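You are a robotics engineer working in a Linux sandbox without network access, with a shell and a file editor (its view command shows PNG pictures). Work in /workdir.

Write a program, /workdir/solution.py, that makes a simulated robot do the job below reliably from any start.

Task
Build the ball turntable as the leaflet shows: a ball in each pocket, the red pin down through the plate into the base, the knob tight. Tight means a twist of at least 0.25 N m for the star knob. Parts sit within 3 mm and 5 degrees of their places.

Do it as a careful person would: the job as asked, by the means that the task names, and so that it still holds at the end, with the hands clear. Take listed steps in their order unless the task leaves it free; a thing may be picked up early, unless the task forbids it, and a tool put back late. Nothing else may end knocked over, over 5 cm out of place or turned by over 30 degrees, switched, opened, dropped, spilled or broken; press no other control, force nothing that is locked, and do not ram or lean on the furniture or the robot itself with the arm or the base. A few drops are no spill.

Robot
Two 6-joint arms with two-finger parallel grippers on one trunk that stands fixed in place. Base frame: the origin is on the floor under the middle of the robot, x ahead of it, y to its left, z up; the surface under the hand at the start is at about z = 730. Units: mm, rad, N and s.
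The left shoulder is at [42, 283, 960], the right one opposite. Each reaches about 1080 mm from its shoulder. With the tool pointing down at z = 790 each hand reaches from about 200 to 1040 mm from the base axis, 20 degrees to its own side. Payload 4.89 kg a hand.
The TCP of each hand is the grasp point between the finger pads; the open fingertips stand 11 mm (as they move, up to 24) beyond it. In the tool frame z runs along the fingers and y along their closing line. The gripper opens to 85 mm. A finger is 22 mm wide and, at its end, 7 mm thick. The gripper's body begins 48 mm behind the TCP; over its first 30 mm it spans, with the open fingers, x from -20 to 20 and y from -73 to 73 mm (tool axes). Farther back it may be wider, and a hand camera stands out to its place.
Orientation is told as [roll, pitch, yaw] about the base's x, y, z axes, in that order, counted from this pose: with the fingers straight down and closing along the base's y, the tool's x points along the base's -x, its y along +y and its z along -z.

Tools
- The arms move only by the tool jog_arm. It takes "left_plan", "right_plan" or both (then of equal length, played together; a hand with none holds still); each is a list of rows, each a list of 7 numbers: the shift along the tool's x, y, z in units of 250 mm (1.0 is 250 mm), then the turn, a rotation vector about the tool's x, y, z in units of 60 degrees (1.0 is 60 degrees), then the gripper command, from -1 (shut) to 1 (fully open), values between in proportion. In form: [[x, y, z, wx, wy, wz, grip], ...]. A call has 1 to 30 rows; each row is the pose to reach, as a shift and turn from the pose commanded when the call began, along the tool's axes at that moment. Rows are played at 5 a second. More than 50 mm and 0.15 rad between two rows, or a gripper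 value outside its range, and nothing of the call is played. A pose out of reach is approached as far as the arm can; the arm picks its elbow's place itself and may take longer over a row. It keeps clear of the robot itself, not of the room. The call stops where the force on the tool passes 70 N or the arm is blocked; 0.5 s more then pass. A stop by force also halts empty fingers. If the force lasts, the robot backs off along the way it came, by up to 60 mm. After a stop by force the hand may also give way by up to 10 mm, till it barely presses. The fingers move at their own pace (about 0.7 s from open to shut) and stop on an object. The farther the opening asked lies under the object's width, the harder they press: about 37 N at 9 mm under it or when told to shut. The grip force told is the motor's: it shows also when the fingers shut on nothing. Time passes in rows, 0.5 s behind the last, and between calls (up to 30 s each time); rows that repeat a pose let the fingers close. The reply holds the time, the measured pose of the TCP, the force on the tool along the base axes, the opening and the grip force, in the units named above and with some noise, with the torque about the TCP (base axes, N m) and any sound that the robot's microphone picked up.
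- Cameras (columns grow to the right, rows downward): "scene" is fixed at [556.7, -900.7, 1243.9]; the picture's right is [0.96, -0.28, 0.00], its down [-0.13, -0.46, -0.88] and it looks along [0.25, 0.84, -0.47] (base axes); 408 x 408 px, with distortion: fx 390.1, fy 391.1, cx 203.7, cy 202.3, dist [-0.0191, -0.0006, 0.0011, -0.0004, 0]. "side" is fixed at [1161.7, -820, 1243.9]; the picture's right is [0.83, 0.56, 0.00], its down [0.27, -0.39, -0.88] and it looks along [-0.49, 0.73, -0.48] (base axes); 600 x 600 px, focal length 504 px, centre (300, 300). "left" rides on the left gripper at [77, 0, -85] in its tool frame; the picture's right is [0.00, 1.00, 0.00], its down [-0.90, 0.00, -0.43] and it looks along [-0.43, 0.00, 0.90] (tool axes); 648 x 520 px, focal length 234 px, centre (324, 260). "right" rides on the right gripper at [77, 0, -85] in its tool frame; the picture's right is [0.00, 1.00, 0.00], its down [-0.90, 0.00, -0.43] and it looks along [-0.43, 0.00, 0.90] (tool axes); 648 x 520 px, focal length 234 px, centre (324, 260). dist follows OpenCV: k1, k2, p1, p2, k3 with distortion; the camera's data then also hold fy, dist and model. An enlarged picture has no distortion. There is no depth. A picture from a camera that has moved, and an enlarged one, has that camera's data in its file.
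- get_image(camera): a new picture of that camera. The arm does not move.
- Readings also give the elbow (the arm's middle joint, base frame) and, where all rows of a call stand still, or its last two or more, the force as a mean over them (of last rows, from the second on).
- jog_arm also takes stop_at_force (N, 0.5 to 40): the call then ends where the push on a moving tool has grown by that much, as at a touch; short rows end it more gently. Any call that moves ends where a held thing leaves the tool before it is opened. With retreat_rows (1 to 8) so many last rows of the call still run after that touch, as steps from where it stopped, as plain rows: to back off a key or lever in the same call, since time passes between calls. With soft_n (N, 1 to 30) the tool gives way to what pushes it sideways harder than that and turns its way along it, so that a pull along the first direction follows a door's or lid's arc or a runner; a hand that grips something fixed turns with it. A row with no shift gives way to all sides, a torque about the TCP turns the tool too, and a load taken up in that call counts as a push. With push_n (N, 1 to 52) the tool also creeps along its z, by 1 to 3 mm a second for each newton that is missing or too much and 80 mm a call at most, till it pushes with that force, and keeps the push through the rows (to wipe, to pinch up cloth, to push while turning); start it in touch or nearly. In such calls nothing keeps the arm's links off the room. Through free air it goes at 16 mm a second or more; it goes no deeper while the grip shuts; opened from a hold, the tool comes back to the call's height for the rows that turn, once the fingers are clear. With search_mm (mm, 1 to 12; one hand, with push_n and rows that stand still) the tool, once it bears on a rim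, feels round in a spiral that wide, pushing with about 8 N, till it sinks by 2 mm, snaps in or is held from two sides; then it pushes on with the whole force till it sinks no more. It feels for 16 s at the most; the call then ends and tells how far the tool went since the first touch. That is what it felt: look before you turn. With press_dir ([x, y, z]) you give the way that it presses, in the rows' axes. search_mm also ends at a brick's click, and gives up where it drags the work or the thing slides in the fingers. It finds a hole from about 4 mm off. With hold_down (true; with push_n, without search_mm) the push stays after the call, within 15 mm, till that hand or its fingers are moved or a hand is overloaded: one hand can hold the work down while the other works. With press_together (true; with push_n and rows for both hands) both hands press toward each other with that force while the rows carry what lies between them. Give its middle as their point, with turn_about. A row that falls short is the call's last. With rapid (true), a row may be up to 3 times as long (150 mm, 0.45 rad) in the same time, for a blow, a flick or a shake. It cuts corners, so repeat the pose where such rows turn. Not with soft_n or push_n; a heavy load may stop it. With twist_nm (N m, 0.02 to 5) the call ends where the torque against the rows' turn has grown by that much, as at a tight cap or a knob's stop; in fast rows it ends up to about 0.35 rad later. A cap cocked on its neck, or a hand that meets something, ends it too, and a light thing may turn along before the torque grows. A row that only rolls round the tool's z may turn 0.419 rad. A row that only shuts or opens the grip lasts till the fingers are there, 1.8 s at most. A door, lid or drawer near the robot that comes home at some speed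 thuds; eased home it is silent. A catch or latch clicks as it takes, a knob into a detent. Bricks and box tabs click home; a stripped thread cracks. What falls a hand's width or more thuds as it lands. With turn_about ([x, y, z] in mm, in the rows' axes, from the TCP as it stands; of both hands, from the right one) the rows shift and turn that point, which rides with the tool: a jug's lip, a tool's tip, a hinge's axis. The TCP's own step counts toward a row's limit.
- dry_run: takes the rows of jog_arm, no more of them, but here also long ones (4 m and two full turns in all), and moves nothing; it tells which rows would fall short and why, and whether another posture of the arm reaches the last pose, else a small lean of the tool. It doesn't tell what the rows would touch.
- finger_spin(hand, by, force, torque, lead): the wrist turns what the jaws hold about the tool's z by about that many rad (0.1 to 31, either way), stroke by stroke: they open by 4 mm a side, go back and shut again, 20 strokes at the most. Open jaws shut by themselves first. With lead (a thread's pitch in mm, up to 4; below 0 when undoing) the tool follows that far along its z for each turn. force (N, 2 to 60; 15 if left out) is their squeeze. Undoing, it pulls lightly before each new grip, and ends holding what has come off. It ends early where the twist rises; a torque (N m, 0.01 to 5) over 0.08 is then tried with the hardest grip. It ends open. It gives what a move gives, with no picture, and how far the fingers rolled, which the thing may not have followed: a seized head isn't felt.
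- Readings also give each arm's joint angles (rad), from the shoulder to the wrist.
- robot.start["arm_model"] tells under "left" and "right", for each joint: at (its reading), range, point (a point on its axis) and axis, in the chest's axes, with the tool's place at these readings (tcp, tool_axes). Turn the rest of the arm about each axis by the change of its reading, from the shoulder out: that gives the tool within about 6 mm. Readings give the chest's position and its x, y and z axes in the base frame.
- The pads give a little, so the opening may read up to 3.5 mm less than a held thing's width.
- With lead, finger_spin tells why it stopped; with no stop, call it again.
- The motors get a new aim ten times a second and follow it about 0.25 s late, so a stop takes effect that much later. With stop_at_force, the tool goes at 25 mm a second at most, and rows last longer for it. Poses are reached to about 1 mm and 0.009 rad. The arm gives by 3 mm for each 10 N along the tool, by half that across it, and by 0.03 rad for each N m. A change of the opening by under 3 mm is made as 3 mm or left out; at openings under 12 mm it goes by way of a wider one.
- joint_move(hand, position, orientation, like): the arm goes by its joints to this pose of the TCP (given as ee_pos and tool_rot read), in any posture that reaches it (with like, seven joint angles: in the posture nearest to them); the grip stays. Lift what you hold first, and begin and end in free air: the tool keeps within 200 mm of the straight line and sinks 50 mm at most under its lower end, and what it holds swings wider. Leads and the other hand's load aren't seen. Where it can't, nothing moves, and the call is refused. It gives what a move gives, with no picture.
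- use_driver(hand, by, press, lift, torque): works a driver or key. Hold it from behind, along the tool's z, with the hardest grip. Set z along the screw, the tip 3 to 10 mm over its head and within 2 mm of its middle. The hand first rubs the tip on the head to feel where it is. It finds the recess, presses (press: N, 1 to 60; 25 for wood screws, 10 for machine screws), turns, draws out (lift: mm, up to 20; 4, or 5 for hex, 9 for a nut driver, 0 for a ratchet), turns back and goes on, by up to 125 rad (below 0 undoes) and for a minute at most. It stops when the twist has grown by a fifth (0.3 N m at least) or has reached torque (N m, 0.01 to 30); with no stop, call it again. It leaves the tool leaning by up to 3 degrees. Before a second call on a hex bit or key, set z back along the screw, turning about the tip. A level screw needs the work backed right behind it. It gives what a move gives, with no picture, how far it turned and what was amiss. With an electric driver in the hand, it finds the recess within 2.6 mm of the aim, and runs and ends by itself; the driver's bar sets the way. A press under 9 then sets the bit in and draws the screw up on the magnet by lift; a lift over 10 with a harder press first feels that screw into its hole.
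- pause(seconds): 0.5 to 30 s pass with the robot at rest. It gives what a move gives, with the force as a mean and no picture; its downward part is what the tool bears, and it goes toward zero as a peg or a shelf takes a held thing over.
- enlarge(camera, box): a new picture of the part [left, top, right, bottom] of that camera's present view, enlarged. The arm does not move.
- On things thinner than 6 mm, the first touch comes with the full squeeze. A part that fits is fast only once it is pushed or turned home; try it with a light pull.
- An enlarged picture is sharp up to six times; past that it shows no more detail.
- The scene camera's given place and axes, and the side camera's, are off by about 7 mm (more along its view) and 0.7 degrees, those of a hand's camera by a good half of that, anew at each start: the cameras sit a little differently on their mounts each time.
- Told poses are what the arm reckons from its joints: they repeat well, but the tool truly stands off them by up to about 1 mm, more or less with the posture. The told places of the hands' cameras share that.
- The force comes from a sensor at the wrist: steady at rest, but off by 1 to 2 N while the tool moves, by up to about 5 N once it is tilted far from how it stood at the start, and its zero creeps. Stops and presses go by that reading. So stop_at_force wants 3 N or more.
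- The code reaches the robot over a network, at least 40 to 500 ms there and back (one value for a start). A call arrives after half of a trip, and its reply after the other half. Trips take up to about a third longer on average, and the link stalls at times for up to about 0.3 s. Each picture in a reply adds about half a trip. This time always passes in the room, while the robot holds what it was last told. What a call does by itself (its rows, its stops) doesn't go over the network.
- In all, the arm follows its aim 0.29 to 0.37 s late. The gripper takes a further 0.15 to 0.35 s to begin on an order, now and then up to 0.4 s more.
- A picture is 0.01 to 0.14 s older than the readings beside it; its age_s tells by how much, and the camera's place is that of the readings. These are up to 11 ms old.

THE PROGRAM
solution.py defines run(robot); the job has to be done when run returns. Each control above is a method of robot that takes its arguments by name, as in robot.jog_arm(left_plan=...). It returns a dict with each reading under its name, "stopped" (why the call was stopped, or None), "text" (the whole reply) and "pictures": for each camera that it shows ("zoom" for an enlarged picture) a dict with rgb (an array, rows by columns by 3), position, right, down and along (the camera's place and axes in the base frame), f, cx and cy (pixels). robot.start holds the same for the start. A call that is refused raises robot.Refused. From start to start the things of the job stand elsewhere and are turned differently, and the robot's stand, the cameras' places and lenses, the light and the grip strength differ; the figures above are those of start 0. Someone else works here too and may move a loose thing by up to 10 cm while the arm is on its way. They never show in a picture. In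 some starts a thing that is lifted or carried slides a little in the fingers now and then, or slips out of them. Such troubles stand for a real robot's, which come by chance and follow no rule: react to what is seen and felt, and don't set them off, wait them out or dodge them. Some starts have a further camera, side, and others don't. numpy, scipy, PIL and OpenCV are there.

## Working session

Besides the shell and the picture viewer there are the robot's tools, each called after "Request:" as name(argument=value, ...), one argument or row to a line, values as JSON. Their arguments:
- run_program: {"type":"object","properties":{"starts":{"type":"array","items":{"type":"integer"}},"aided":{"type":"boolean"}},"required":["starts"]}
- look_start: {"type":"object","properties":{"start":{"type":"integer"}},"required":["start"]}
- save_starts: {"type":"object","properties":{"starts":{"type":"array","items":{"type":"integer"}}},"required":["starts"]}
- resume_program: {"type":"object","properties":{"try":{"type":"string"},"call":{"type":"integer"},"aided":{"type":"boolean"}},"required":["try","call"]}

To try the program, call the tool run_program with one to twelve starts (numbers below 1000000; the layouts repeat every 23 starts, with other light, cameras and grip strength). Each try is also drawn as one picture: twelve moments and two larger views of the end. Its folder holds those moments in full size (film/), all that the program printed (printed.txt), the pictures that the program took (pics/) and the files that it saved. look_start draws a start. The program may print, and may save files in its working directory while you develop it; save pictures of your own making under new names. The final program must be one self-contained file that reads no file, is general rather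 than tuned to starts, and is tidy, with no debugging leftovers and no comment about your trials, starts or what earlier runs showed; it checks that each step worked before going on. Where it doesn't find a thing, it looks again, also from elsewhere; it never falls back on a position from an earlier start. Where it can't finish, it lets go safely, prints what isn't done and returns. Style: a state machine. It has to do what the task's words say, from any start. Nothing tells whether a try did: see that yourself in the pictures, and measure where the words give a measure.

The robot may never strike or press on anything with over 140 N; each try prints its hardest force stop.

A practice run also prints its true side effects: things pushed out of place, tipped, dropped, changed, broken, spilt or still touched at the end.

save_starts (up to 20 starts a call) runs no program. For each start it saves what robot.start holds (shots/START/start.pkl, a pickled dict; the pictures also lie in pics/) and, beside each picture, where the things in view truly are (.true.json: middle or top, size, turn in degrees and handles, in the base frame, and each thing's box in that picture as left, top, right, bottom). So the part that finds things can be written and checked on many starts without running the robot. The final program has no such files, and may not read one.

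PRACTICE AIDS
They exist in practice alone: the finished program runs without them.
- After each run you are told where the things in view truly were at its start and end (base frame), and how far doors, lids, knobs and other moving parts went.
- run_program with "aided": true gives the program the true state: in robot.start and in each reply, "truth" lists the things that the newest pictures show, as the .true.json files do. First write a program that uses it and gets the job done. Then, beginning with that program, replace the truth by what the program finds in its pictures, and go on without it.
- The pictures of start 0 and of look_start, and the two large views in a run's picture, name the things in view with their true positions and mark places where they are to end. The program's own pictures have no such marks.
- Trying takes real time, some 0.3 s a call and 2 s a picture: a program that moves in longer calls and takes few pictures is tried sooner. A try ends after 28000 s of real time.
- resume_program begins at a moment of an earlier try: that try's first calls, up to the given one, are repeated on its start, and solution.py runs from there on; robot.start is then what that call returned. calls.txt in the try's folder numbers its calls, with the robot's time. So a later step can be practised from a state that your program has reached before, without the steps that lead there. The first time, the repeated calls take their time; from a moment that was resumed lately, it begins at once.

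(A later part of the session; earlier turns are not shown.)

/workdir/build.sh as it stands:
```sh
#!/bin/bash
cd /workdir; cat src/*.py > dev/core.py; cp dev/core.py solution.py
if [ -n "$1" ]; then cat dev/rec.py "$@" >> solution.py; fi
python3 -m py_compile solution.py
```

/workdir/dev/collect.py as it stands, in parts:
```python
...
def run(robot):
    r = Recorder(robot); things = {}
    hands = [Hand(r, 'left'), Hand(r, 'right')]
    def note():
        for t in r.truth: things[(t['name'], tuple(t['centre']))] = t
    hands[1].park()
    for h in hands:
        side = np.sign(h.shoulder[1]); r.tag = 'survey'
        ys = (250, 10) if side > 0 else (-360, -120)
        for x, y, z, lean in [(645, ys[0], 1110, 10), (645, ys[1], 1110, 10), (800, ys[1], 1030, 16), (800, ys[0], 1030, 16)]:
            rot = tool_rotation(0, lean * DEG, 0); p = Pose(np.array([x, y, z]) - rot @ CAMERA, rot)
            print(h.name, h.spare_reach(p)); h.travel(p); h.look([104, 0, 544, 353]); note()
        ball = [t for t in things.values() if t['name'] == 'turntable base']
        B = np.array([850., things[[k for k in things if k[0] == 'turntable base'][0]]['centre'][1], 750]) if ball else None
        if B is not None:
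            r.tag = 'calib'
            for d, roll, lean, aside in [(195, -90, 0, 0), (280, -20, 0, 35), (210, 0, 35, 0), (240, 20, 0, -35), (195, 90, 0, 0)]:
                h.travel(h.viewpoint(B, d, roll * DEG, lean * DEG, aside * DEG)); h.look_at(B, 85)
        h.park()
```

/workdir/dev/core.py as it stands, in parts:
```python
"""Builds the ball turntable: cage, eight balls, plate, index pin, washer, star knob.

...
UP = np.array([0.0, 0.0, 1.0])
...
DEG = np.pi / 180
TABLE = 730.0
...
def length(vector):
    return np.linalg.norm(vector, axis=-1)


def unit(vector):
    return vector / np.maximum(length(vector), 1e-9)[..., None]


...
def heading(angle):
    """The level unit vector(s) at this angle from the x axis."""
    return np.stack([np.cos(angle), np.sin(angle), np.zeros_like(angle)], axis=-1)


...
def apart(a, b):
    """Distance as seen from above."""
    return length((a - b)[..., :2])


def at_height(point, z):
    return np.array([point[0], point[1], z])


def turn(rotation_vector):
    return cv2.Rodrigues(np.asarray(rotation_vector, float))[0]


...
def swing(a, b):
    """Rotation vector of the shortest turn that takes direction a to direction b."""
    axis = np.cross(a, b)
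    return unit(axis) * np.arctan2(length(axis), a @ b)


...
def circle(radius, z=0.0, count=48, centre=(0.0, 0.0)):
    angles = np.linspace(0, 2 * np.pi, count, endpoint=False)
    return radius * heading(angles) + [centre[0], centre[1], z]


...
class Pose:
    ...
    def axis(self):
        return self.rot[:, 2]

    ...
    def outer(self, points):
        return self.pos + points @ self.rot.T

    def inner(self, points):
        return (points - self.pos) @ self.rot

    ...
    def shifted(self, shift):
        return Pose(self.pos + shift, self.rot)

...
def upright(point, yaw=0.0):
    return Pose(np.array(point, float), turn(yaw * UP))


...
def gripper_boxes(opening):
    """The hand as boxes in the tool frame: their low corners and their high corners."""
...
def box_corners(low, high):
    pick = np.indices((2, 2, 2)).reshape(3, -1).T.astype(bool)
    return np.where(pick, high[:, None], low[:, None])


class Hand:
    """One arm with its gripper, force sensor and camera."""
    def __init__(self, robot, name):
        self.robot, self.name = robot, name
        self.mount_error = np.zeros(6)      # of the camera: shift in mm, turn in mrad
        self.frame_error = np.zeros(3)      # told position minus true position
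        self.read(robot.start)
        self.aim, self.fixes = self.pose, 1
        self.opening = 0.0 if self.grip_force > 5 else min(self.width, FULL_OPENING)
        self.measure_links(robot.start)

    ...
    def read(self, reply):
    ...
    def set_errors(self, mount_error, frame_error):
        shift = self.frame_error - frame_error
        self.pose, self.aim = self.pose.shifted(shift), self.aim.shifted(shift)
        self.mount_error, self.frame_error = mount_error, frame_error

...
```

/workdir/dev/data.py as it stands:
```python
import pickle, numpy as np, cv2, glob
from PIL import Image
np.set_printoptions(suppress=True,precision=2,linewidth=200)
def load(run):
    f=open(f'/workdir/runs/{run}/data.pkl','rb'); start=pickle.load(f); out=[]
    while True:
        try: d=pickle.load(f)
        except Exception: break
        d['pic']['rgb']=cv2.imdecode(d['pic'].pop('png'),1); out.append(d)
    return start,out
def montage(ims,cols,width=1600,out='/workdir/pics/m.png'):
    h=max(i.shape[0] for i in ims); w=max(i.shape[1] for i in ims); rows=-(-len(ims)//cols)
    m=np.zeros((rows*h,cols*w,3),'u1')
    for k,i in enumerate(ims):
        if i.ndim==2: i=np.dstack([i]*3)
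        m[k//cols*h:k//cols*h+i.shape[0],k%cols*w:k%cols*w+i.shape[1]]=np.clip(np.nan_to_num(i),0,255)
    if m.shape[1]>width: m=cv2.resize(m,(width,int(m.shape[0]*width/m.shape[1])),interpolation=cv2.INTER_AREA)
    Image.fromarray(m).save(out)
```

View /workdir/pics/m.png

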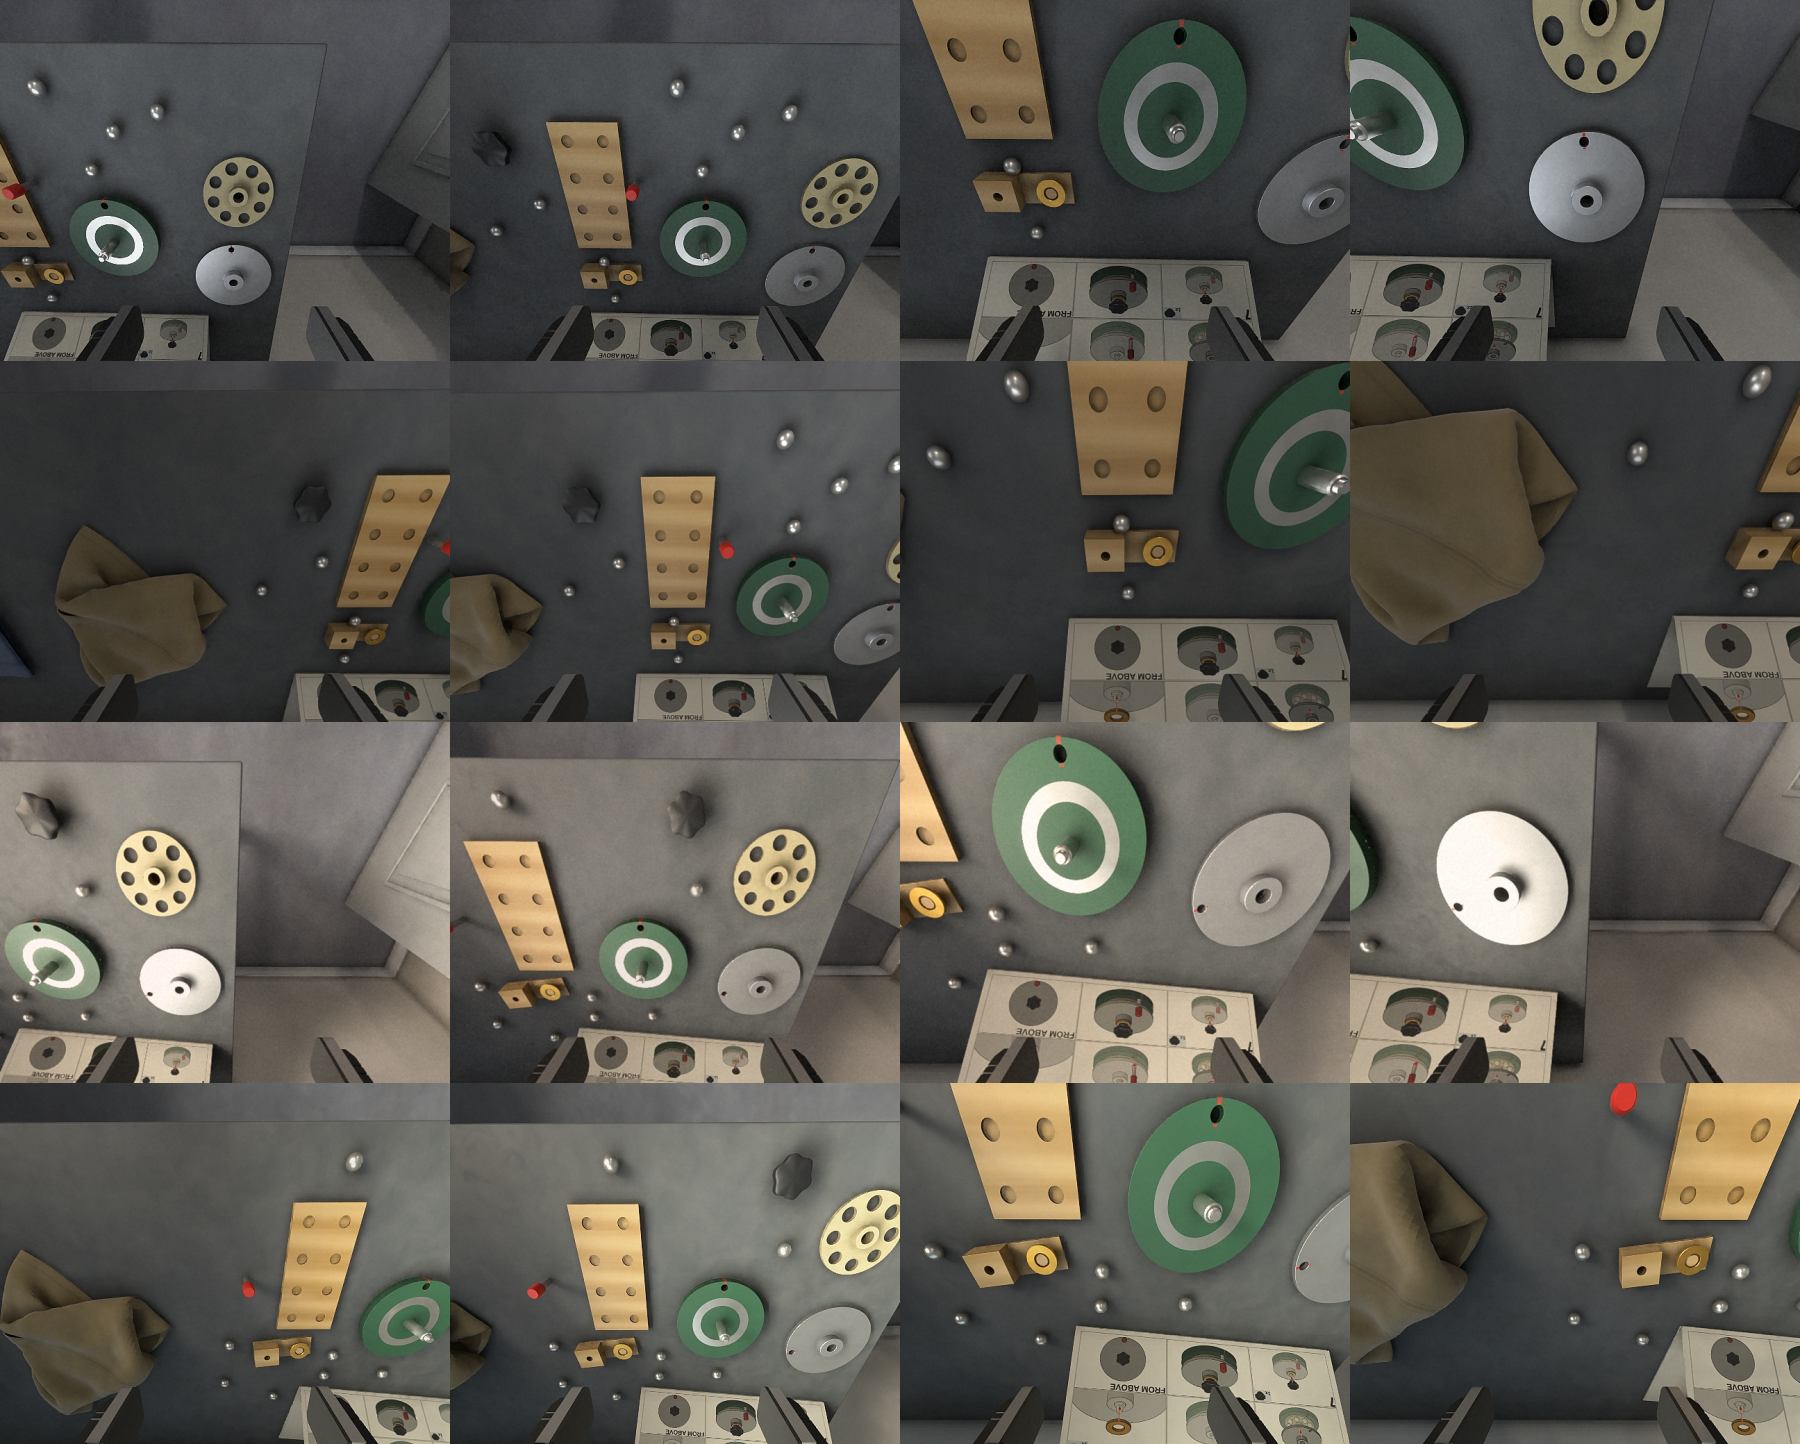

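```bash
cd /workdir; cat > src/30_parts.py <<'EOF'
# ---------------------------------------------------------------------------- parts
# A part's frame has its origin in the middle of its foot and z up its axis.

BASE_TOP = 20.0
SPINDLE_TOP = 76.0
BALL_RADIUS = 9.5
POCKETS = circle(41.0, count=8)
INDEX_HOLE = np.array([65.2, 0.0, 0.0])
CAGE_DISC, PLATE_DISC, PLATE_HUB = 6.0, 8.0, 24.0
WASHER_THICKNESS = 4.0
PIN_SHAFT, PIN_LENGTH = 35.0, 58.6
PLATE_SEAT = BASE_TOP + 2 * BALL_RADIUS

# Weights on red, green and blue: what the inside of an outline has more of than the outside.
BRIGHT = np.array([1.0, 1.0, 1.0]) / 3
RED = np.array([1.0, -0.5, -0.5])
GREEN = np.array([-0.5, 1.0, -0.5])
YELLOW = np.array([0.5, 0.5, -1.0])
STEEL_ON_GREEN = np.array([1.0, 0.0, 0.0])


@dataclass
class Outline:
    """A closed line on a part along which a picture shows an edge."""
    points: np.ndarray
    contrast: np.ndarray = None     # None: lighter or darker
    shown: np.ndarray = True


def facing(points, eye):
    """Where the wall of a round part faces the eye."""
    return np.sum(unit(points * [1, 1, 0]) * unit(eye - points), axis=1) > 0.2


def disc(radius, bottom, top, contrast, eye, count=72):
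    foot = circle(radius, bottom, count)
    return [Outline(circle(radius, top, count), contrast), Outline(foot, contrast, facing(foot, eye))]


def silhouette(points, eye, count=60):
    """The line round a convex body, given by points on it, as the eye sees it."""
    rays = (points - eye) @ turn(swing(UP, unit(points.mean(axis=0) - eye)))
    flat = (1000 * rays[:, :2] / rays[:, 2:]).astype(np.float32)
    hull = cv2.convexHull(flat, returnPoints=False)[:, 0]
    hull = np.append(hull, hull[0])
    along = np.append(0, np.cumsum(length(np.diff(flat[hull], axis=0))))
    stations = np.linspace(0, along[-1], count, endpoint=False)
    return np.stack([np.interp(stations, along, points[hull, k]) for k in range(3)], axis=1)


def base_rim(eye):
    rim = circle(75.0, BASE_TOP, 72)
    return Outline(rim, GREEN, ~facing(rim, eye))


def base_outlines(eye):
    return [Outline(circle(48.15, BASE_TOP, 90), STEEL_ON_GREEN),
            Outline(circle(33.95, BASE_TOP, 72), -STEEL_ON_GREEN), base_rim(eye)]


def cage_outlines(eye):
    pockets = [Outline(circle(9.53, CAGE_DISC, 14, pocket), -YELLOW - BRIGHT / 3) for pocket in POCKETS]
    return disc(56.0, 0.0, CAGE_DISC, YELLOW + BRIGHT / 3, eye) + pockets


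def plate_outlines(eye):
    return disc(74.9, 0.3, PLATE_DISC - 0.3, BRIGHT, eye) + [Outline(circle(19.85, PLATE_HUB - 1.2, 24))]


def ball_outlines(eye):
    centre = BALL_RADIUS * UP
    ring = circle(BALL_RADIUS, 0.0, 40) @ turn(swing(UP, unit(centre - eye))).T
    return [Outline(centre + ring, BRIGHT)]


def pin_outlines(eye):
    head = np.vstack([circle(8.5, PIN_SHAFT), circle(8.5, PIN_LENGTH - 2), circle(7.0, PIN_LENGTH)])
    return [Outline(silhouette(head, eye), RED)]


def washer_outlines(eye):
    rims = np.vstack([circle(18.0, 0.3), circle(18.0, WASHER_THICKNESS - 0.3)])
    return [Outline(silhouette(rims, eye), YELLOW),
            Outline(circle(8.9, WASHER_THICKNESS, 24))]


def star(z):
    angles = np.linspace(0, 2 * np.pi, 72, endpoint=False)
    return (22.3 + 1.6 * np.cos(6 * angles))[:, None] * heading(angles) + z * UP


def knob_outlines(eye):
    skirt = star(11.0)
    return [Outline(star(22.0)), Outline(skirt, -BRIGHT, facing(skirt, eye))]


@dataclass(frozen=True, eq=False)
class Part:
    """What is known of a part beforehand."""
    name: str
    outlines: callable
    profile: tuple          # cylinders that it is made of: radius, bottom, top
    cue: tuple              # what gives it away from afar: contrast, radius and height of a rim
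    period: float = 0.0     # of its outlines round the axis; 0 if they are round
    foot: float = 0.0       # over the table, where it waits
    width: float = 0.0      # between the fingers
    grip_height: float = 0.0
    grip_depth: float = 0.0     # of the fingertips beyond that point, at the most
    grip_floor: float = 0.0     # the fingers stay above this height

    @property
    def radius(self):
        return max(radius for radius, _, _ in self.profile)

    @property
    def height(self):
        return max(top for _, _, top in self.profile)


BASE = Part("base", base_outlines, ((75, 0, BASE_TOP), (8, BASE_TOP, 67), (5, 67, SPINDLE_TOP)),
            (GREEN, 75, BASE_TOP))
CAGE = Part("cage", cage_outlines, ((56, 0, CAGE_DISC), (15, CAGE_DISC, 18)), (YELLOW, 56, 5),
            period=45 * DEG, width=30, grip_height=13, grip_depth=6, grip_floor=8)
PLATE = Part("plate", plate_outlines, ((75, 0, PLATE_DISC), (20, PLATE_DISC, PLATE_HUB)), (BRIGHT, 75, 6),
             width=40, grip_height=17, grip_depth=7, grip_floor=10)
BALL = Part("ball", ball_outlines, ((BALL_RADIUS, 0, 2 * BALL_RADIUS),), (BRIGHT, 8, BALL_RADIUS),
            width=19, grip_height=BALL_RADIUS, grip_depth=6.5, grip_floor=2)
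PIN = Part("pin", pin_outlines, ((5, 0, PIN_SHAFT), (8.5, PIN_SHAFT, PIN_LENGTH)), (RED, 10, 47),
           width=17, grip_height=47, grip_depth=9, grip_floor=38)
WASHER = Part("washer", washer_outlines, ((18, 0, WASHER_THICKNESS),), (YELLOW, 18, 3),
              foot=16, width=36, grip_height=2, grip_depth=3, grip_floor=-8)
KNOB = Part("knob", knob_outlines, ((12, 0, 11), (24, 11, 23), (12, 23, 27)), (-BRIGHT, 24, 16),
            period=60 * DEG, width=44, grip_height=16.5, grip_depth=9, grip_floor=5)


@dataclass(eq=False)
class Thing:
    """A part where it was seen."""
    part: Part
    pose: Pose
    support: float = 1.0    # share of its outlines that the pictures bore out


EOF
cat > src/40_vision.py <<'EOF'
# ---------------------------------------------------------------------------- seeing

ON_TABLE = np.array([5.0, 5.0, 0.0, 0.0, 0.0, 0.3])     # leeway of a fit: shifts, then turns
ANY_HEIGHT = np.array([5.0, 5.0, 5.0, 0.0, 0.0, 0.3])


def sample(image, pixels, outside=np.nan):
    """The image at these pixel positions, which may have any shape."""
    flat = np.clip(pixels, -9, 9999).astype(np.float32).reshape(-1, 2)
    rows = np.resize(flat, (-(-len(flat) // 1024), 1024, 2))
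    values = cv2.remap(image, rows, None, cv2.INTER_LINEAR, borderValue=(outside,) * 3)
    return values.reshape(rows.size // 2, -1)[:len(flat)].reshape(pixels.shape[:-1] + image.shape[2:])


class View:
    """A picture from a hand camera, and where it was taken from."""

    def __init__(self, hand, picture):
        self.hand = hand
        self.told = Pose(np.array(picture["position"]),
                         np.array([picture["right"], picture["down"], picture["along"]]).T)
        self.focal = picture["f"]
        self.centre = np.array([picture["cx"], picture["cy"]]) - 0.5
        self.rgb = cv2.GaussianBlur(picture["rgb"].astype(np.float32), (0, 0), 1.0)
        self.correct(hand.mount_error, hand.frame_error)
        self.clear = np.ones(self.rgb.shape[:2], np.float32)
        for corners in box_corners(*gripper_boxes(hand.width))[:-2]:
            self.hide(hand.pose.outer(corners))

    def correct(self, mount_error, frame_error):
        self.camera = self.told.shifted(-frame_error) @ Pose(mount_error[:3], turn(mount_error[3:] / 1000))

    def hide(self, corners):
        """Masks what a convex body covers."""
        pixels = np.clip(self.project(corners), -9999, 9999).astype(np.int32)
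        cv2.fillConvexPoly(self.clear, cv2.convexHull(pixels), 0.0)

    def project(self, points):
        seen = self.camera.inner(points)
        return self.centre + self.focal * seen[..., :2] / np.maximum(seen[..., 2:], 1.0)

    def scale(self, point):
        """Pixels for each mm at that point."""
        return self.focal / max(self.camera.inner(point)[2], 1.0)

    def shows(self, points):
        return sample(self.clear, self.project(points), 0.0) > 0.99

    def colours(self, points):
        """Logarithms of red, green and blue where these points appear; nan where they don't."""
        colours = np.log(sample(self.rgb, self.project(points)) + 10)
        return np.where(self.shows(points)[..., None], colours, np.nan)

    def trace(self, outlines, pose):
        """The outlines of a part at a pose: points, inward normals in the picture, contrasts."""
        pieces = []
        for line in outlines(pose.inner(self.camera.pos)):
            pixels = self.project(pose.outer(line.points))
            tangents = np.roll(pixels, -1, axis=0) - np.roll(pixels, 1, axis=0)
            normals = unit(tangents[:, ::-1] * [1, -1])
            normals *= np.sign(np.sum(normals * (pixels.mean(axis=0) - pixels)))
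            contrasts = np.tile(np.zeros(3) if line.contrast is None else line.contrast, (len(pixels), 1))
            keep = np.broadcast_to(line.shown, len(pixels))
            pieces.append((line.points[keep], normals[keep], contrasts[keep]))
        return [np.concatenate(column) for column in zip(*pieces)]

    def edges(self, outlines, pose, reach):
        """Looks for the edge within `reach` mm of each visible point of the outlines."""
        points, normals, contrasts = self.trace(outlines, pose)
        visible = self.shows(pose.outer(points))
        points, normals, contrasts = points[visible], normals[visible], contrasts[visible]
        if not len(points):
            return Edges(self, points, normals, normals, np.zeros(0, bool))
        pixels = self.project(pose.outer(points))
        span = int(max(4, reach * self.scale(pose.pos))) + 2
        steps = np.arange(-span, span + 1.0)
        profiles = sample(self.rgb, pixels[:, None] + steps[:, None] * normals[:, None])
        slopes = np.nan_to_num(rise(profiles[:, 2:] - profiles[:, :-2], contrasts[:, None]))
        best = np.argmax(slopes * (1 - 0.6 * (steps[1:-1] / span) ** 2), axis=1)
        rows, peak = np.arange(len(points)), np.clip(best, 1, slopes.shape[1] - 2)
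        before, at, after = (slopes[rows, peak + k] for k in (-1, 0, 1))
        offset = 0.5 * (before - after) / np.minimum(before - 2 * at + after, -1e-6)
        found = (peak == best) & (np.abs(offset) < 1) & (at > 2.0)
        places = pixels + (steps[peak + 1] + np.clip(offset, -1, 1))[:, None] * normals
        return Edges(self, points, places, normals, found)


def rise(differences, contrasts):
    """How much colour differences go the way of their contrasts (either way, for none)."""
    return np.where(contrasts.any(axis=-1), np.sum(differences * contrasts, axis=-1),
                    np.abs(differences @ BRIGHT))


@dataclass
class Edges:
    """Points on a part, and where one picture shows the edges that belong to them."""
    view: View
    points: np.ndarray
    places: np.ndarray
    normals: np.ndarray
    found: np.ndarray

    def misses(self, pose):
        """In pixels."""
        off = self.view.project(pose.outer(self.points)) - self.places
        return np.sum(off * self.normals, axis=1)[self.found]

    def hits(self, pose):
        return np.sum(np.abs(self.misses(pose)) < 0.8 + 0.12 * self.view.scale(pose.pos))


def robust_solve(residuals, start, leeway, tolerance):
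    """Least squares that ignores outliers and keeps near the start; no leeway, no change."""
    free = np.flatnonzero(leeway)
    values = np.array(start, float)
    for _ in range(5):
        now = residuals(values)
        nudges = np.eye(len(values))[free] * leeway * 1e-3
        slopes = np.stack([(residuals(values + nudge) - now) / 1e-3 for nudge in nudges], axis=1)
        weighted = slopes.T / (1 + (now / tolerance) ** 2) / (1 + tolerance ** 2)
        pull = (values - start)[free] / leeway[free]
        values[free] -= leeway[free] * np.linalg.solve(weighted @ slopes + np.eye(len(free)),
                                                       weighted @ now + pull)
    return values


def fit(outlines, views, guess, leeway=ON_TABLE, reach=3.0, axes=np.eye(3), pivot=0.0):
    """Moves the outlines onto the edges in the views; returns the pose and its support.

    The leeway counts along and about `axes`; turns are about the point `pivot` mm up the part.
    """
    def moved(values):
        rot = turn(axes @ values[3:]) @ guess.rot
        return Pose(guess.pos + axes @ values[:3] + pivot * (guess.axis - rot[:, 2]), rot)

    values, edges = np.zeros(6), []
    for width in (reach, reach, (reach + 1) / 2, 1.0):
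        edges = [view.edges(outlines, moved(values), width) for view in views]
        tolerance = max(0.5, width * np.mean([view.scale(guess.pos) for view in views]) / 6)
        values = robust_solve(lambda v: np.concatenate([e.misses(moved(v)) for e in edges]),
                              values, leeway, tolerance)
    pose = moved(values)
    edges = [view.edges(outlines, pose, 2.0) for view in views]
    return pose, sum(e.hits(pose) for e in edges) / max(20, sum(len(e.points) for e in edges))


def slide(part, views, guess, radius, step, outlines=None):
    """Tries the outlines at places and turns round the guess; returns the best pose."""
    ticks = np.arange(-radius, radius + step / 2, step)
    shifts = np.stack(np.meshgrid(ticks, ticks, [0.0]), axis=-1).reshape(-1, 3)
    best, best_score = guess, -np.inf
    for yaw in np.arange(0, part.period or 1.0, 5 * DEG if part.period else 1.0):
        pose = Pose(guess.pos, guess.rot @ turn(yaw * UP))
        score = np.zeros(len(shifts))
        for view in views:
            points, normals, contrasts = view.trace(outlines or part.outlines, pose)
            pixels = view.project(pose.outer(points) + shifts[:, None])
            across = normals * max(1.5, 0.7 * step * view.scale(pose.pos))
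            inside, outside = (np.log(sample(view.rgb, pixels + side * across) + 10) for side in (1, -1))
            votes = np.nan_to_num(np.tanh(rise(inside - outside, contrasts) / 0.15))
            score += np.sum(votes * sample(view.clear, pixels, 0.0), axis=1)
        if score.max() > best_score:
            best, best_score = pose.shifted(shifts[score.argmax()]), score.max()
    return best


def locate(part, views, guess, radius, leeway=ON_TABLE, outlines=None):
    """Finds a part within `radius` mm of the guess."""
    step = max(1.5, radius / 8)
    rough = slide(part, views, guess, radius, step, outlines)
    return Thing(part, *fit(outlines or part.outlines, views, rough, leeway, reach=1.3 * step))


def index_hole(views, pose, top):
    """The pose of a disc, turned so that its x axis points at its index hole, or None."""
    angles = np.arange(0, 360, 1.5) * DEG
    places = INDEX_HOLE[0] * heading(angles)[:, None] + top * UP

    def brightness(radius):
        ring = pose.outer(places + circle(radius, count=12))
        return np.array([view.colours(ring) @ BRIGHT for view in views]).mean(axis=2)

    darker = brightness(8.0) - brightness(3.5)
    darker = np.nansum(darker, axis=0) / np.maximum(1, np.isfinite(darker).sum(axis=0))
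    if darker.max() < 0.25:
        return None
    turned = Pose(pose.pos, pose.rot @ turn(angles[darker.argmax()] * UP))
    hole = [Outline(circle(5.5, top - 0.3, 32, INDEX_HOLE), -BRIGHT)]
    return fit(lambda eye: hole, views, turned, np.array([0, 0, 0, 0, 0, 0.03]), reach=2.0)[0]


def calibrate(hand, views, guess):
    """The camera's mounting error and the base's pose, from views of the base; or None."""
    leeway = np.array([4.0, 4.0, 4.0, 8.0, 8.0, 8.0, 20.0, 20.0, 20.0])

    def base_at(values):
        for view in views:
            view.correct(values[:6], hand.frame_error)
        return guess.shifted(values[6:])

    def misses(values):
        base = base_at(values)
        return np.concatenate([e.misses(base) for e in edges] + [values[:6] / leeway[:6]])

    values = np.append(hand.mount_error, np.zeros(3))
    edges = [view.edges(base_outlines, locate(BASE, [view], guess, 16.0, ANY_HEIGHT).pose, 1.0)
             for view in views]
    for tolerance in (30.0, 3.0, 0.5):
        values = robust_solve(misses, values, leeway, tolerance)
    for _ in range(2):
        base = base_at(values)
        edges = [view.edges(base_outlines, base, 1.0) for view in views]
        values = robust_solve(misses, values, leeway, 0.4)
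    base = base_at(values)
    if min(e.hits(base) / max(100, len(e.points)) for e in edges) < 0.55:
        return None
    return values[:6], base


EOF
cat > src/50_table.py <<'EOF'
# ---------------------------------------------------------------------------- the table

CELL = 2.0
MAP = np.stack(np.meshgrid(np.arange(480, 1160, CELL), np.arange(-640, 640, CELL), [TABLE],
                           indexing="ij"), axis=-1)[:, :, 0]


def rim_scores(part, view):
    """For each cell of the map: how much it looks like the middle of the part, and how well it is seen."""
    contrast, radius, height = part.cue
    image = (view.colours(MAP + (part.foot + height) * UP) @ contrast).astype(np.float32)
    slopes = np.stack(np.gradient(image), axis=-1)
    seen = np.isfinite(slopes).all(axis=-1)
    slopes = np.nan_to_num(slopes)
    slopes /= length(slopes)[..., None] + 0.05
    ticks = np.arange(-(radius // CELL) - 3, radius // CELL + 4) * CELL
    offsets = np.stack(np.meshgrid(ticks, ticks, indexing="ij"), axis=-1)
    ring = np.exp(-0.5 * ((length(offsets) - radius) / 2.0) ** 2)
    ring /= ring.sum()
    score = sum(cv2.filter2D(slopes[..., k], -1, -ring * unit(offsets)[..., k]) for k in (0, 1))
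    return score, cv2.filter2D(seen.astype(np.float32), -1, ring)


def candidates(part, views, count):
    """The places on the table that look most like the part, the likeliest first."""
    scores, seen = (np.sum(maps, axis=0) for maps in zip(*(rim_scores(part, view) for view in views)))
    scores = scores / (seen + 0.5)
    peaks = np.argwhere((scores == ndimage.maximum_filter(scores, 9)) & (scores > 0.05))
    peaks = peaks[np.argsort(-scores[tuple(peaks.T)])][:count]
    return [(MAP[i, j] + part.foot * UP, scores[i, j]) for i, j in peaks]


EOF
./build.sh; cat >> dev/data.py <<'EOF'
import core
from core import *
class Stub:
    def __init__(s,start): s.start=start
def views(run,tag=None):
    start,D=load(run); hands={n:Hand(Stub(start),n) for n in ('left','right')}; out=[]
    for d in D:
        if tag and not d['tag'].startswith(tag): continue
        h=hands[d['camera']]
        if d['err']: h.mount_error,h.frame_error=d['err'][h.name]
        h.read(d['last']); v=View(h,d['pic']); v.d=d; v.tool=h.pose; out.append(v)
    return hands,out
def truths(vs):
    T={}
    for v in vs:
        for t in v.d['truth'] or []: T[(t['name'],tuple(t['centre']))]=t
    return list(T.values())
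NAMES=dict(base='turntable base',cage='ball cage',plate='turntable plate',ball='steel ball',pin='index pin',washer='thrust washer',knob='star knob')
def draw(v,outl=None,pose=None,gam=.7):
    im=(255*(v.d['pic']['rgb']/255.)**gam).astype('u1').copy()
    cs,_=cv2.findContours((v.clear<.5).astype('u1'),cv2.RETR_LIST,cv2.CHAIN_APPROX_NONE); cv2.drawContours(im,cs,-1,(255,0,255),1)
    if outl:
        e=v.edges(outl,pose,2.0); px=v.project(pose.outer(e.points)); m=np.zeros(len(px)); m[e.found]=abs(e.misses(pose))
        for p,f,k in zip(px,e.found,m): cv2.circle(im,tuple(int(round(x*4)) for x in p),5,(0,255,0) if f and k<.8+.12*v.scale(pose.pos) else (255,0,0),-1,shift=2)
    return im
def calibrated(run):
    hands,V=views(run); T=truths(V); B=[t for t in T if t['name']=='turntable base'][0]['centre']; first=None
    for n,h in hands.items():
        vs=[v for v in V if v.hand is h and v.d['tag']=='calib']
        m,b=calibrate(h,vs,upright([B[0]+3,B[1]-3,730]))
        if first is None: first=at_height(b.pos,730)
        h.set_errors(m,h.frame_error+b.pos-first)
        for v in V:
            if v.hand is h: v.correct(h.mount_error,h.frame_error)
    return hands,V,T,first
EOF
cd dev; cat > t1.py <<'EOF'
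from data import *; import time
for run in ('006_start0','006_start26','006_start29','006_start34'):
    t=time.time(); hands,V,T,B=calibrated(run); print(run,B,[(h.mount_error,h.frame_error) for h in hands.values()],round(time.time()-t,1))
    S=[v for v in V if v.d['tag']=='survey']
    for part in (BASE,CAGE,PLATE,PIN,WASHER,KNOB,BALL):
        t=time.time(); C=candidates(part,S,14 if part is BALL else 4); t1=time.time()-t
        tr=[np.array(x['centre']) for x in T if x['name']==NAMES[part.name]]; s=''
        for p,sc in C:
            vs=[v for v in S if v.shows(p+part.cue[2]*UP)]
            if not vs: continue
            th=locate(part,vs,upright(p),4.5); d=min(apart(th.pose.pos,x) for x in tr)
            s+=f' [{sc:.2f} {th.support:.2f} '+(f'd={d:.1f}]' if d<8 else f'X{p[0]:.0f},{p[1]:.0f}]')
        print('  ',part.name,s,round(t1,1),round(time.time()-t,1))
EOF
python3 t1.py
```

```text
006_start0 [849.77 -91.88 730.  ] [(array([ 0.38, -1.2 , -2.15,  0.56, -4.29, -3.54]), array([ 0.  ,  0.  , -0.25])), (array([ 1.41, -0.32,  4.  ,  0.67, -9.41,  6.24]), array([-0.26, -1.11, -1.12]))] 0.5
   base  [0.34 0.94 d=0.1] [0.08 0.08 X1148,-136] [0.06 0.08 X874,-584] [0.06 0.08 X792,-280] 0.5 0.7
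   cage  [0.42 0.78 d=0.6] [0.24 0.08 X820,-268] [0.23 0.13 X864,-572] [0.18 0.08 X718,-268] 0.6 1.0
   plate  [0.61 0.71 d=0.7] [0.19 0.13 X856,-92] [0.16 0.14 X796,-292] [0.15 0.11 X702,-136] 0.4 0.6
   pin  [0.55 0.80 d=0.6] [0.35 0.26 X1086,-114] [0.21 0.10 X1118,-140] [0.19 0.14 X1088,-2] 0.4 0.6
   washer  [0.52 0.59 d=1.2] [0.26 0.19 X958,-202] [0.23 0.12 X848,-228] [0.22 0.14 X848,-296] 0.4 0.6
   knob  [0.35 0.24 X862,-88] [0.33 0.16 X842,-98] [0.33 0.25 X978,-46] [0.27 0.47 d=3.0] 0.5 0.9
   ball  [0.59 0.28 d=1.1] [0.59 0.28 d=0.8] [0.58 0.33 d=1.1] [0.57 0.36 d=0.1] [0.54 0.18 d=0.7] [0.54 0.36 d=0.7] [0.52 0.23 d=2.1] [0.51 0.33 d=2.7] [0.45 0.39 X860,-226] [0.42 0.31 X956,-200] [0.40 0.34 X860,-308] [0.37 0.26 X970,-244] [0.37 0.25 X774,-226] [0.37 0.33 X680,-226] 0.4 0.7Traceback (most recent call last):
  File "/workdir/dev/t1.py", line 3, in <module>
    t=time.time(); hands,V,T,B=calibrated(run); print(run,B,[(h.mount_error,h.frame_error) for h in hands.values()],round(time.time()-t,1))
                               ~~~~~~~~~~^^^^^
  File "/workdir/dev/data.py", line 48, in calibrated
    m,b=calibrate(h,vs,upright([B[0]+3,B[1]-3,730]))
    ^^^
TypeError: cannot unpack non-iterable NoneType object
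```

```bash
cd /workdir/dev; cat > t2.py <<'EOF'
from data import *
hands,V=views('006_start26'); ims=[]
for v in V:
    if v.d['tag']=='calib':
        th=locate(BASE,[v],upright([853,-45,730]),16,ANY_HEIGHT); print(v.hand.name,th.pose.pos,round(th.support,2)); ims.append(draw(v,base_outlines,th.pose))
montage(ims,5,1900)
EOF
python3 t2.py
```

```text
left [846.24 -39.54 733.82] 0.18
left [850.24 -44.21 730.38] 0.17
left [844.44 -44.11 734.37] 0.83
left [850.04 -47.57 735.73] 0.26
left [855.63 -42.71 731.84] 0.0
right [850.46 -45.4  724.13] 0.0
right [851.   -47.02 726.45] 0.02
right [856.22 -40.16 726.17] 0.17
right [849.45 -36.62 725.73] 0.01
right [848.6  -39.52 725.47] 0.0
```

View /workdir/pics/m.png

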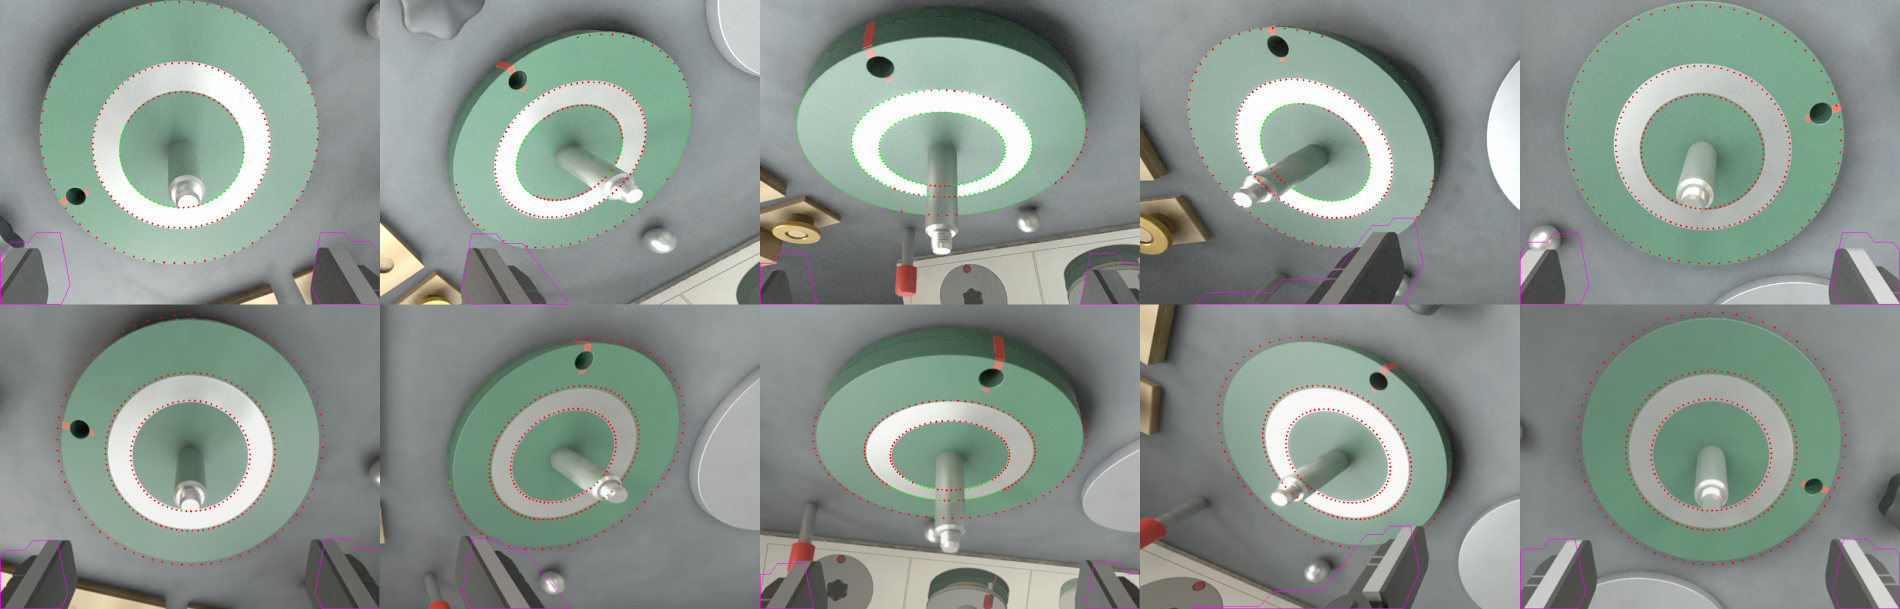

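```bash
cd /workdir/dev; cat > t2.py <<'EOF'
from data import *
for run in ('006_start0','006_start26','006_start29','006_start34'):
  hands,V=views(run); B=[t for t in truths(V) if t['name']=='turntable base'][0]['centre']; g=upright([B[0],B[1],730])
  for h in hands.values():
    vs=[v for v in V if v.hand is h and v.d['tag']=='calib']; E=[]; f0=[v.focal for v in vs]; sup=[]
    for v in vs:
        p=slide(BASE,[v],g,20,2.5); p,s=fit(base_outlines,[v],p,np.array([20,20,20,0,0,0.]),reach=6); p,s=fit(base_outlines,[v],p,np.array([20,20,20,0,0,0.]),reach=2); sup.append(s); E.append(v.edges(base_outlines,p,1))
    for ff in (0,30):
        lee=np.array([6,6,8,12,12,12,20,20,20,ff.__float__()])
        def res(x):
            for v,f in zip(vs,f0): v.correct(x[:6],np.zeros(3)); v.focal=f*(1+x[9]/1000)
            return np.concatenate([e.misses(g.shifted(x[6:9])) for e in E])
        x=np.zeros(10)
        for tol in (30,3,.5,.3): x=robust_solve(res,x,lee,tol)
        print(run,h.name,np.round(sup,1),x,np.median(abs(res(x))).round(3))
EOF
python3 t2.py
```

```text
006_start0 left [1.  0.9 0.9 0.9 1. ] [ 0.38 -1.22 -2.12  0.55 -4.32 -3.56 -0.23  0.12 -0.29  0.  ] 0.19
006_start0 left [1.  0.9 0.9 0.9 1. ] [ 0.38 -1.22 -2.13  0.54 -4.31 -3.56 -0.23  0.12 -0.29  0.05] 0.19
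006_start0 right [1.  0.9 0.9 0.9 1. ] [ 1.42 -0.36  4.01  0.47 -9.46  6.2  -0.49 -1.   -1.12  0.  ] 0.179
006_start0 right [1.  0.9 0.9 0.9 1. ] [ 1.32 -0.32  2.62  0.46 -8.92  6.22 -0.49 -1.   -1.12  6.94] 0.164
006_start26 left [1.  0.8 0.8 0.9 1. ] [ 2.69 -0.87  6.64  6.19 10.29  1.65  0.97  0.39 -1.08  0.  ] 0.234
006_start26 left [1.  0.8 0.8 0.9 1. ] [ 2.65 -0.86  6.36  6.16 10.46  1.63  0.97  0.39 -1.08  1.38] 0.231
006_start26 right [1.  0.9 0.9 0.9 1. ] [  0.47  -0.61 -11.59  -0.32  -2.73   3.83  -0.49  -0.22  -0.93   0.  ] 0.227
006_start26 right [1.  0.9 0.9 0.9 1. ] [  0.32  -0.58 -13.34  -0.41  -2.01   3.71  -0.49  -0.21  -0.9    8.23] 0.205
006_start29 left [1.  0.9 0.9 0.9 1. ] [-0.17 -2.96  3.22 -0.22  1.34 -3.02  0.02 -0.71 -0.15  0.  ] 0.239
006_start29 left [1.  0.9 0.9 0.9 1. ] [-0.2  -2.95  2.83 -0.23  1.53 -3.07  0.02 -0.71 -0.15  1.95] 0.23
006_start29 right [1.  0.9 0.9 0.9 1. ] [ 0.13  0.87 -2.76 -3.05 -2.01  1.52 -0.56 -0.96 -1.3   0.  ] 0.257
006_start29 right [1.  0.9 0.9 0.9 1. ] [-0.06  0.87 -5.09 -3.32 -1.08  1.45 -0.55 -0.95 -1.29 11.66] 0.245
006_start34 left [1.  0.9 0.9 0.9 1. ] [-0.45 -0.13 -3.3  -0.08  1.51 -9.73 -0.59 -1.38 -0.34  0.  ] 0.231
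006_start34 left [1.  0.9 0.9 0.9 1. ] [-0.61 -0.06 -4.78  0.02  2.21 -9.78 -0.6  -1.38 -0.32  7.08] 0.23
006_start34 right [1.  0.9 0.9 0.9 1. ] [-1.35 -1.61  9.29 -4.71  0.3   0.75  0.41 -0.67 -1.69  0.  ] 0.198
006_start34 right [1.  0.9 0.9 0.9 1. ] [-1.4  -1.55  8.82 -4.52  0.55  0.72  0.41 -0.67 -1.68  2.4 ] 0.192
```

```bash
cd /workdir; python3 - <<'EOF'
p='src/40_vision.py'; s=open(p).read()
s=s.replace('''    leeway = np.array([4.0, 4.0, 4.0, 8.0, 8.0, 8.0, 20.0, 20.0, 20.0])
''','''    leeway = np.array([4.0, 4.0, 8.0, 8.0, 8.0, 8.0, 20.0, 20.0, 20.0])

    def seen_alone(view):
        pose = slide(BASE, [view], guess, 25.0, 2.5)
        for reach in (6.0, 2.0):
            pose = fit(base_outlines, [view], pose, 4 * ANY_HEIGHT * [1, 1, 1, 0, 0, 0], reach)[0]
        return view.edges(base_outlines, pose, 1.0)
''')
s=s.replace('''    edges = [view.edges(base_outlines, locate(BASE, [view], guess, 16.0, ANY_HEIGHT).pose, 1.0)
             for view in views]
''','''    edges = [seen_alone(view) for view in views]
''')
s=s.replace("base_at(values)\n        return np.concatenate([e.misses(base) for e in edges] + [values[:6] / leeway[:6]])","base_at(values)\n        return np.concatenate([e.misses(base) for e in edges])")
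open(p,'w').write(s)
EOF
./build.sh; cd dev; cat > t3.py <<'EOF'
from data import *
ims=[]
for run in ('006_start0','006_start26','006_start29','006_start34'):
    hands,V,T,B=calibrated(run); S=[v for v in V if v.d['tag']=='survey']
    for name,half,z,n in (('steel ball',20,739.5,8),('star knob',40,752,4)):
        row=[]
        for t in [t for t in T if t['name']==name]:
            c=at_height(np.array(t['centre']),z)
            for v in S:
                if v.shows(c):
                    u=v.project(c); r=half*v.scale(c); k=2*r/130
                    im=cv2.warpAffine(v.d['pic']['rgb'],np.array([[k,0,u[0]-r],[0,k,u[1]-r]]),(130,130),flags=cv2.WARP_INVERSE_MAP|cv2.INTER_CUBIC); row.append(255*(im/255.)**.7)
        idx=np.linspace(0,len(row)-1,n).astype(int); ims+=[row[i] for i in idx]
montage(ims,12)
EOF
python3 t3.py
```

```text
(no output)
```

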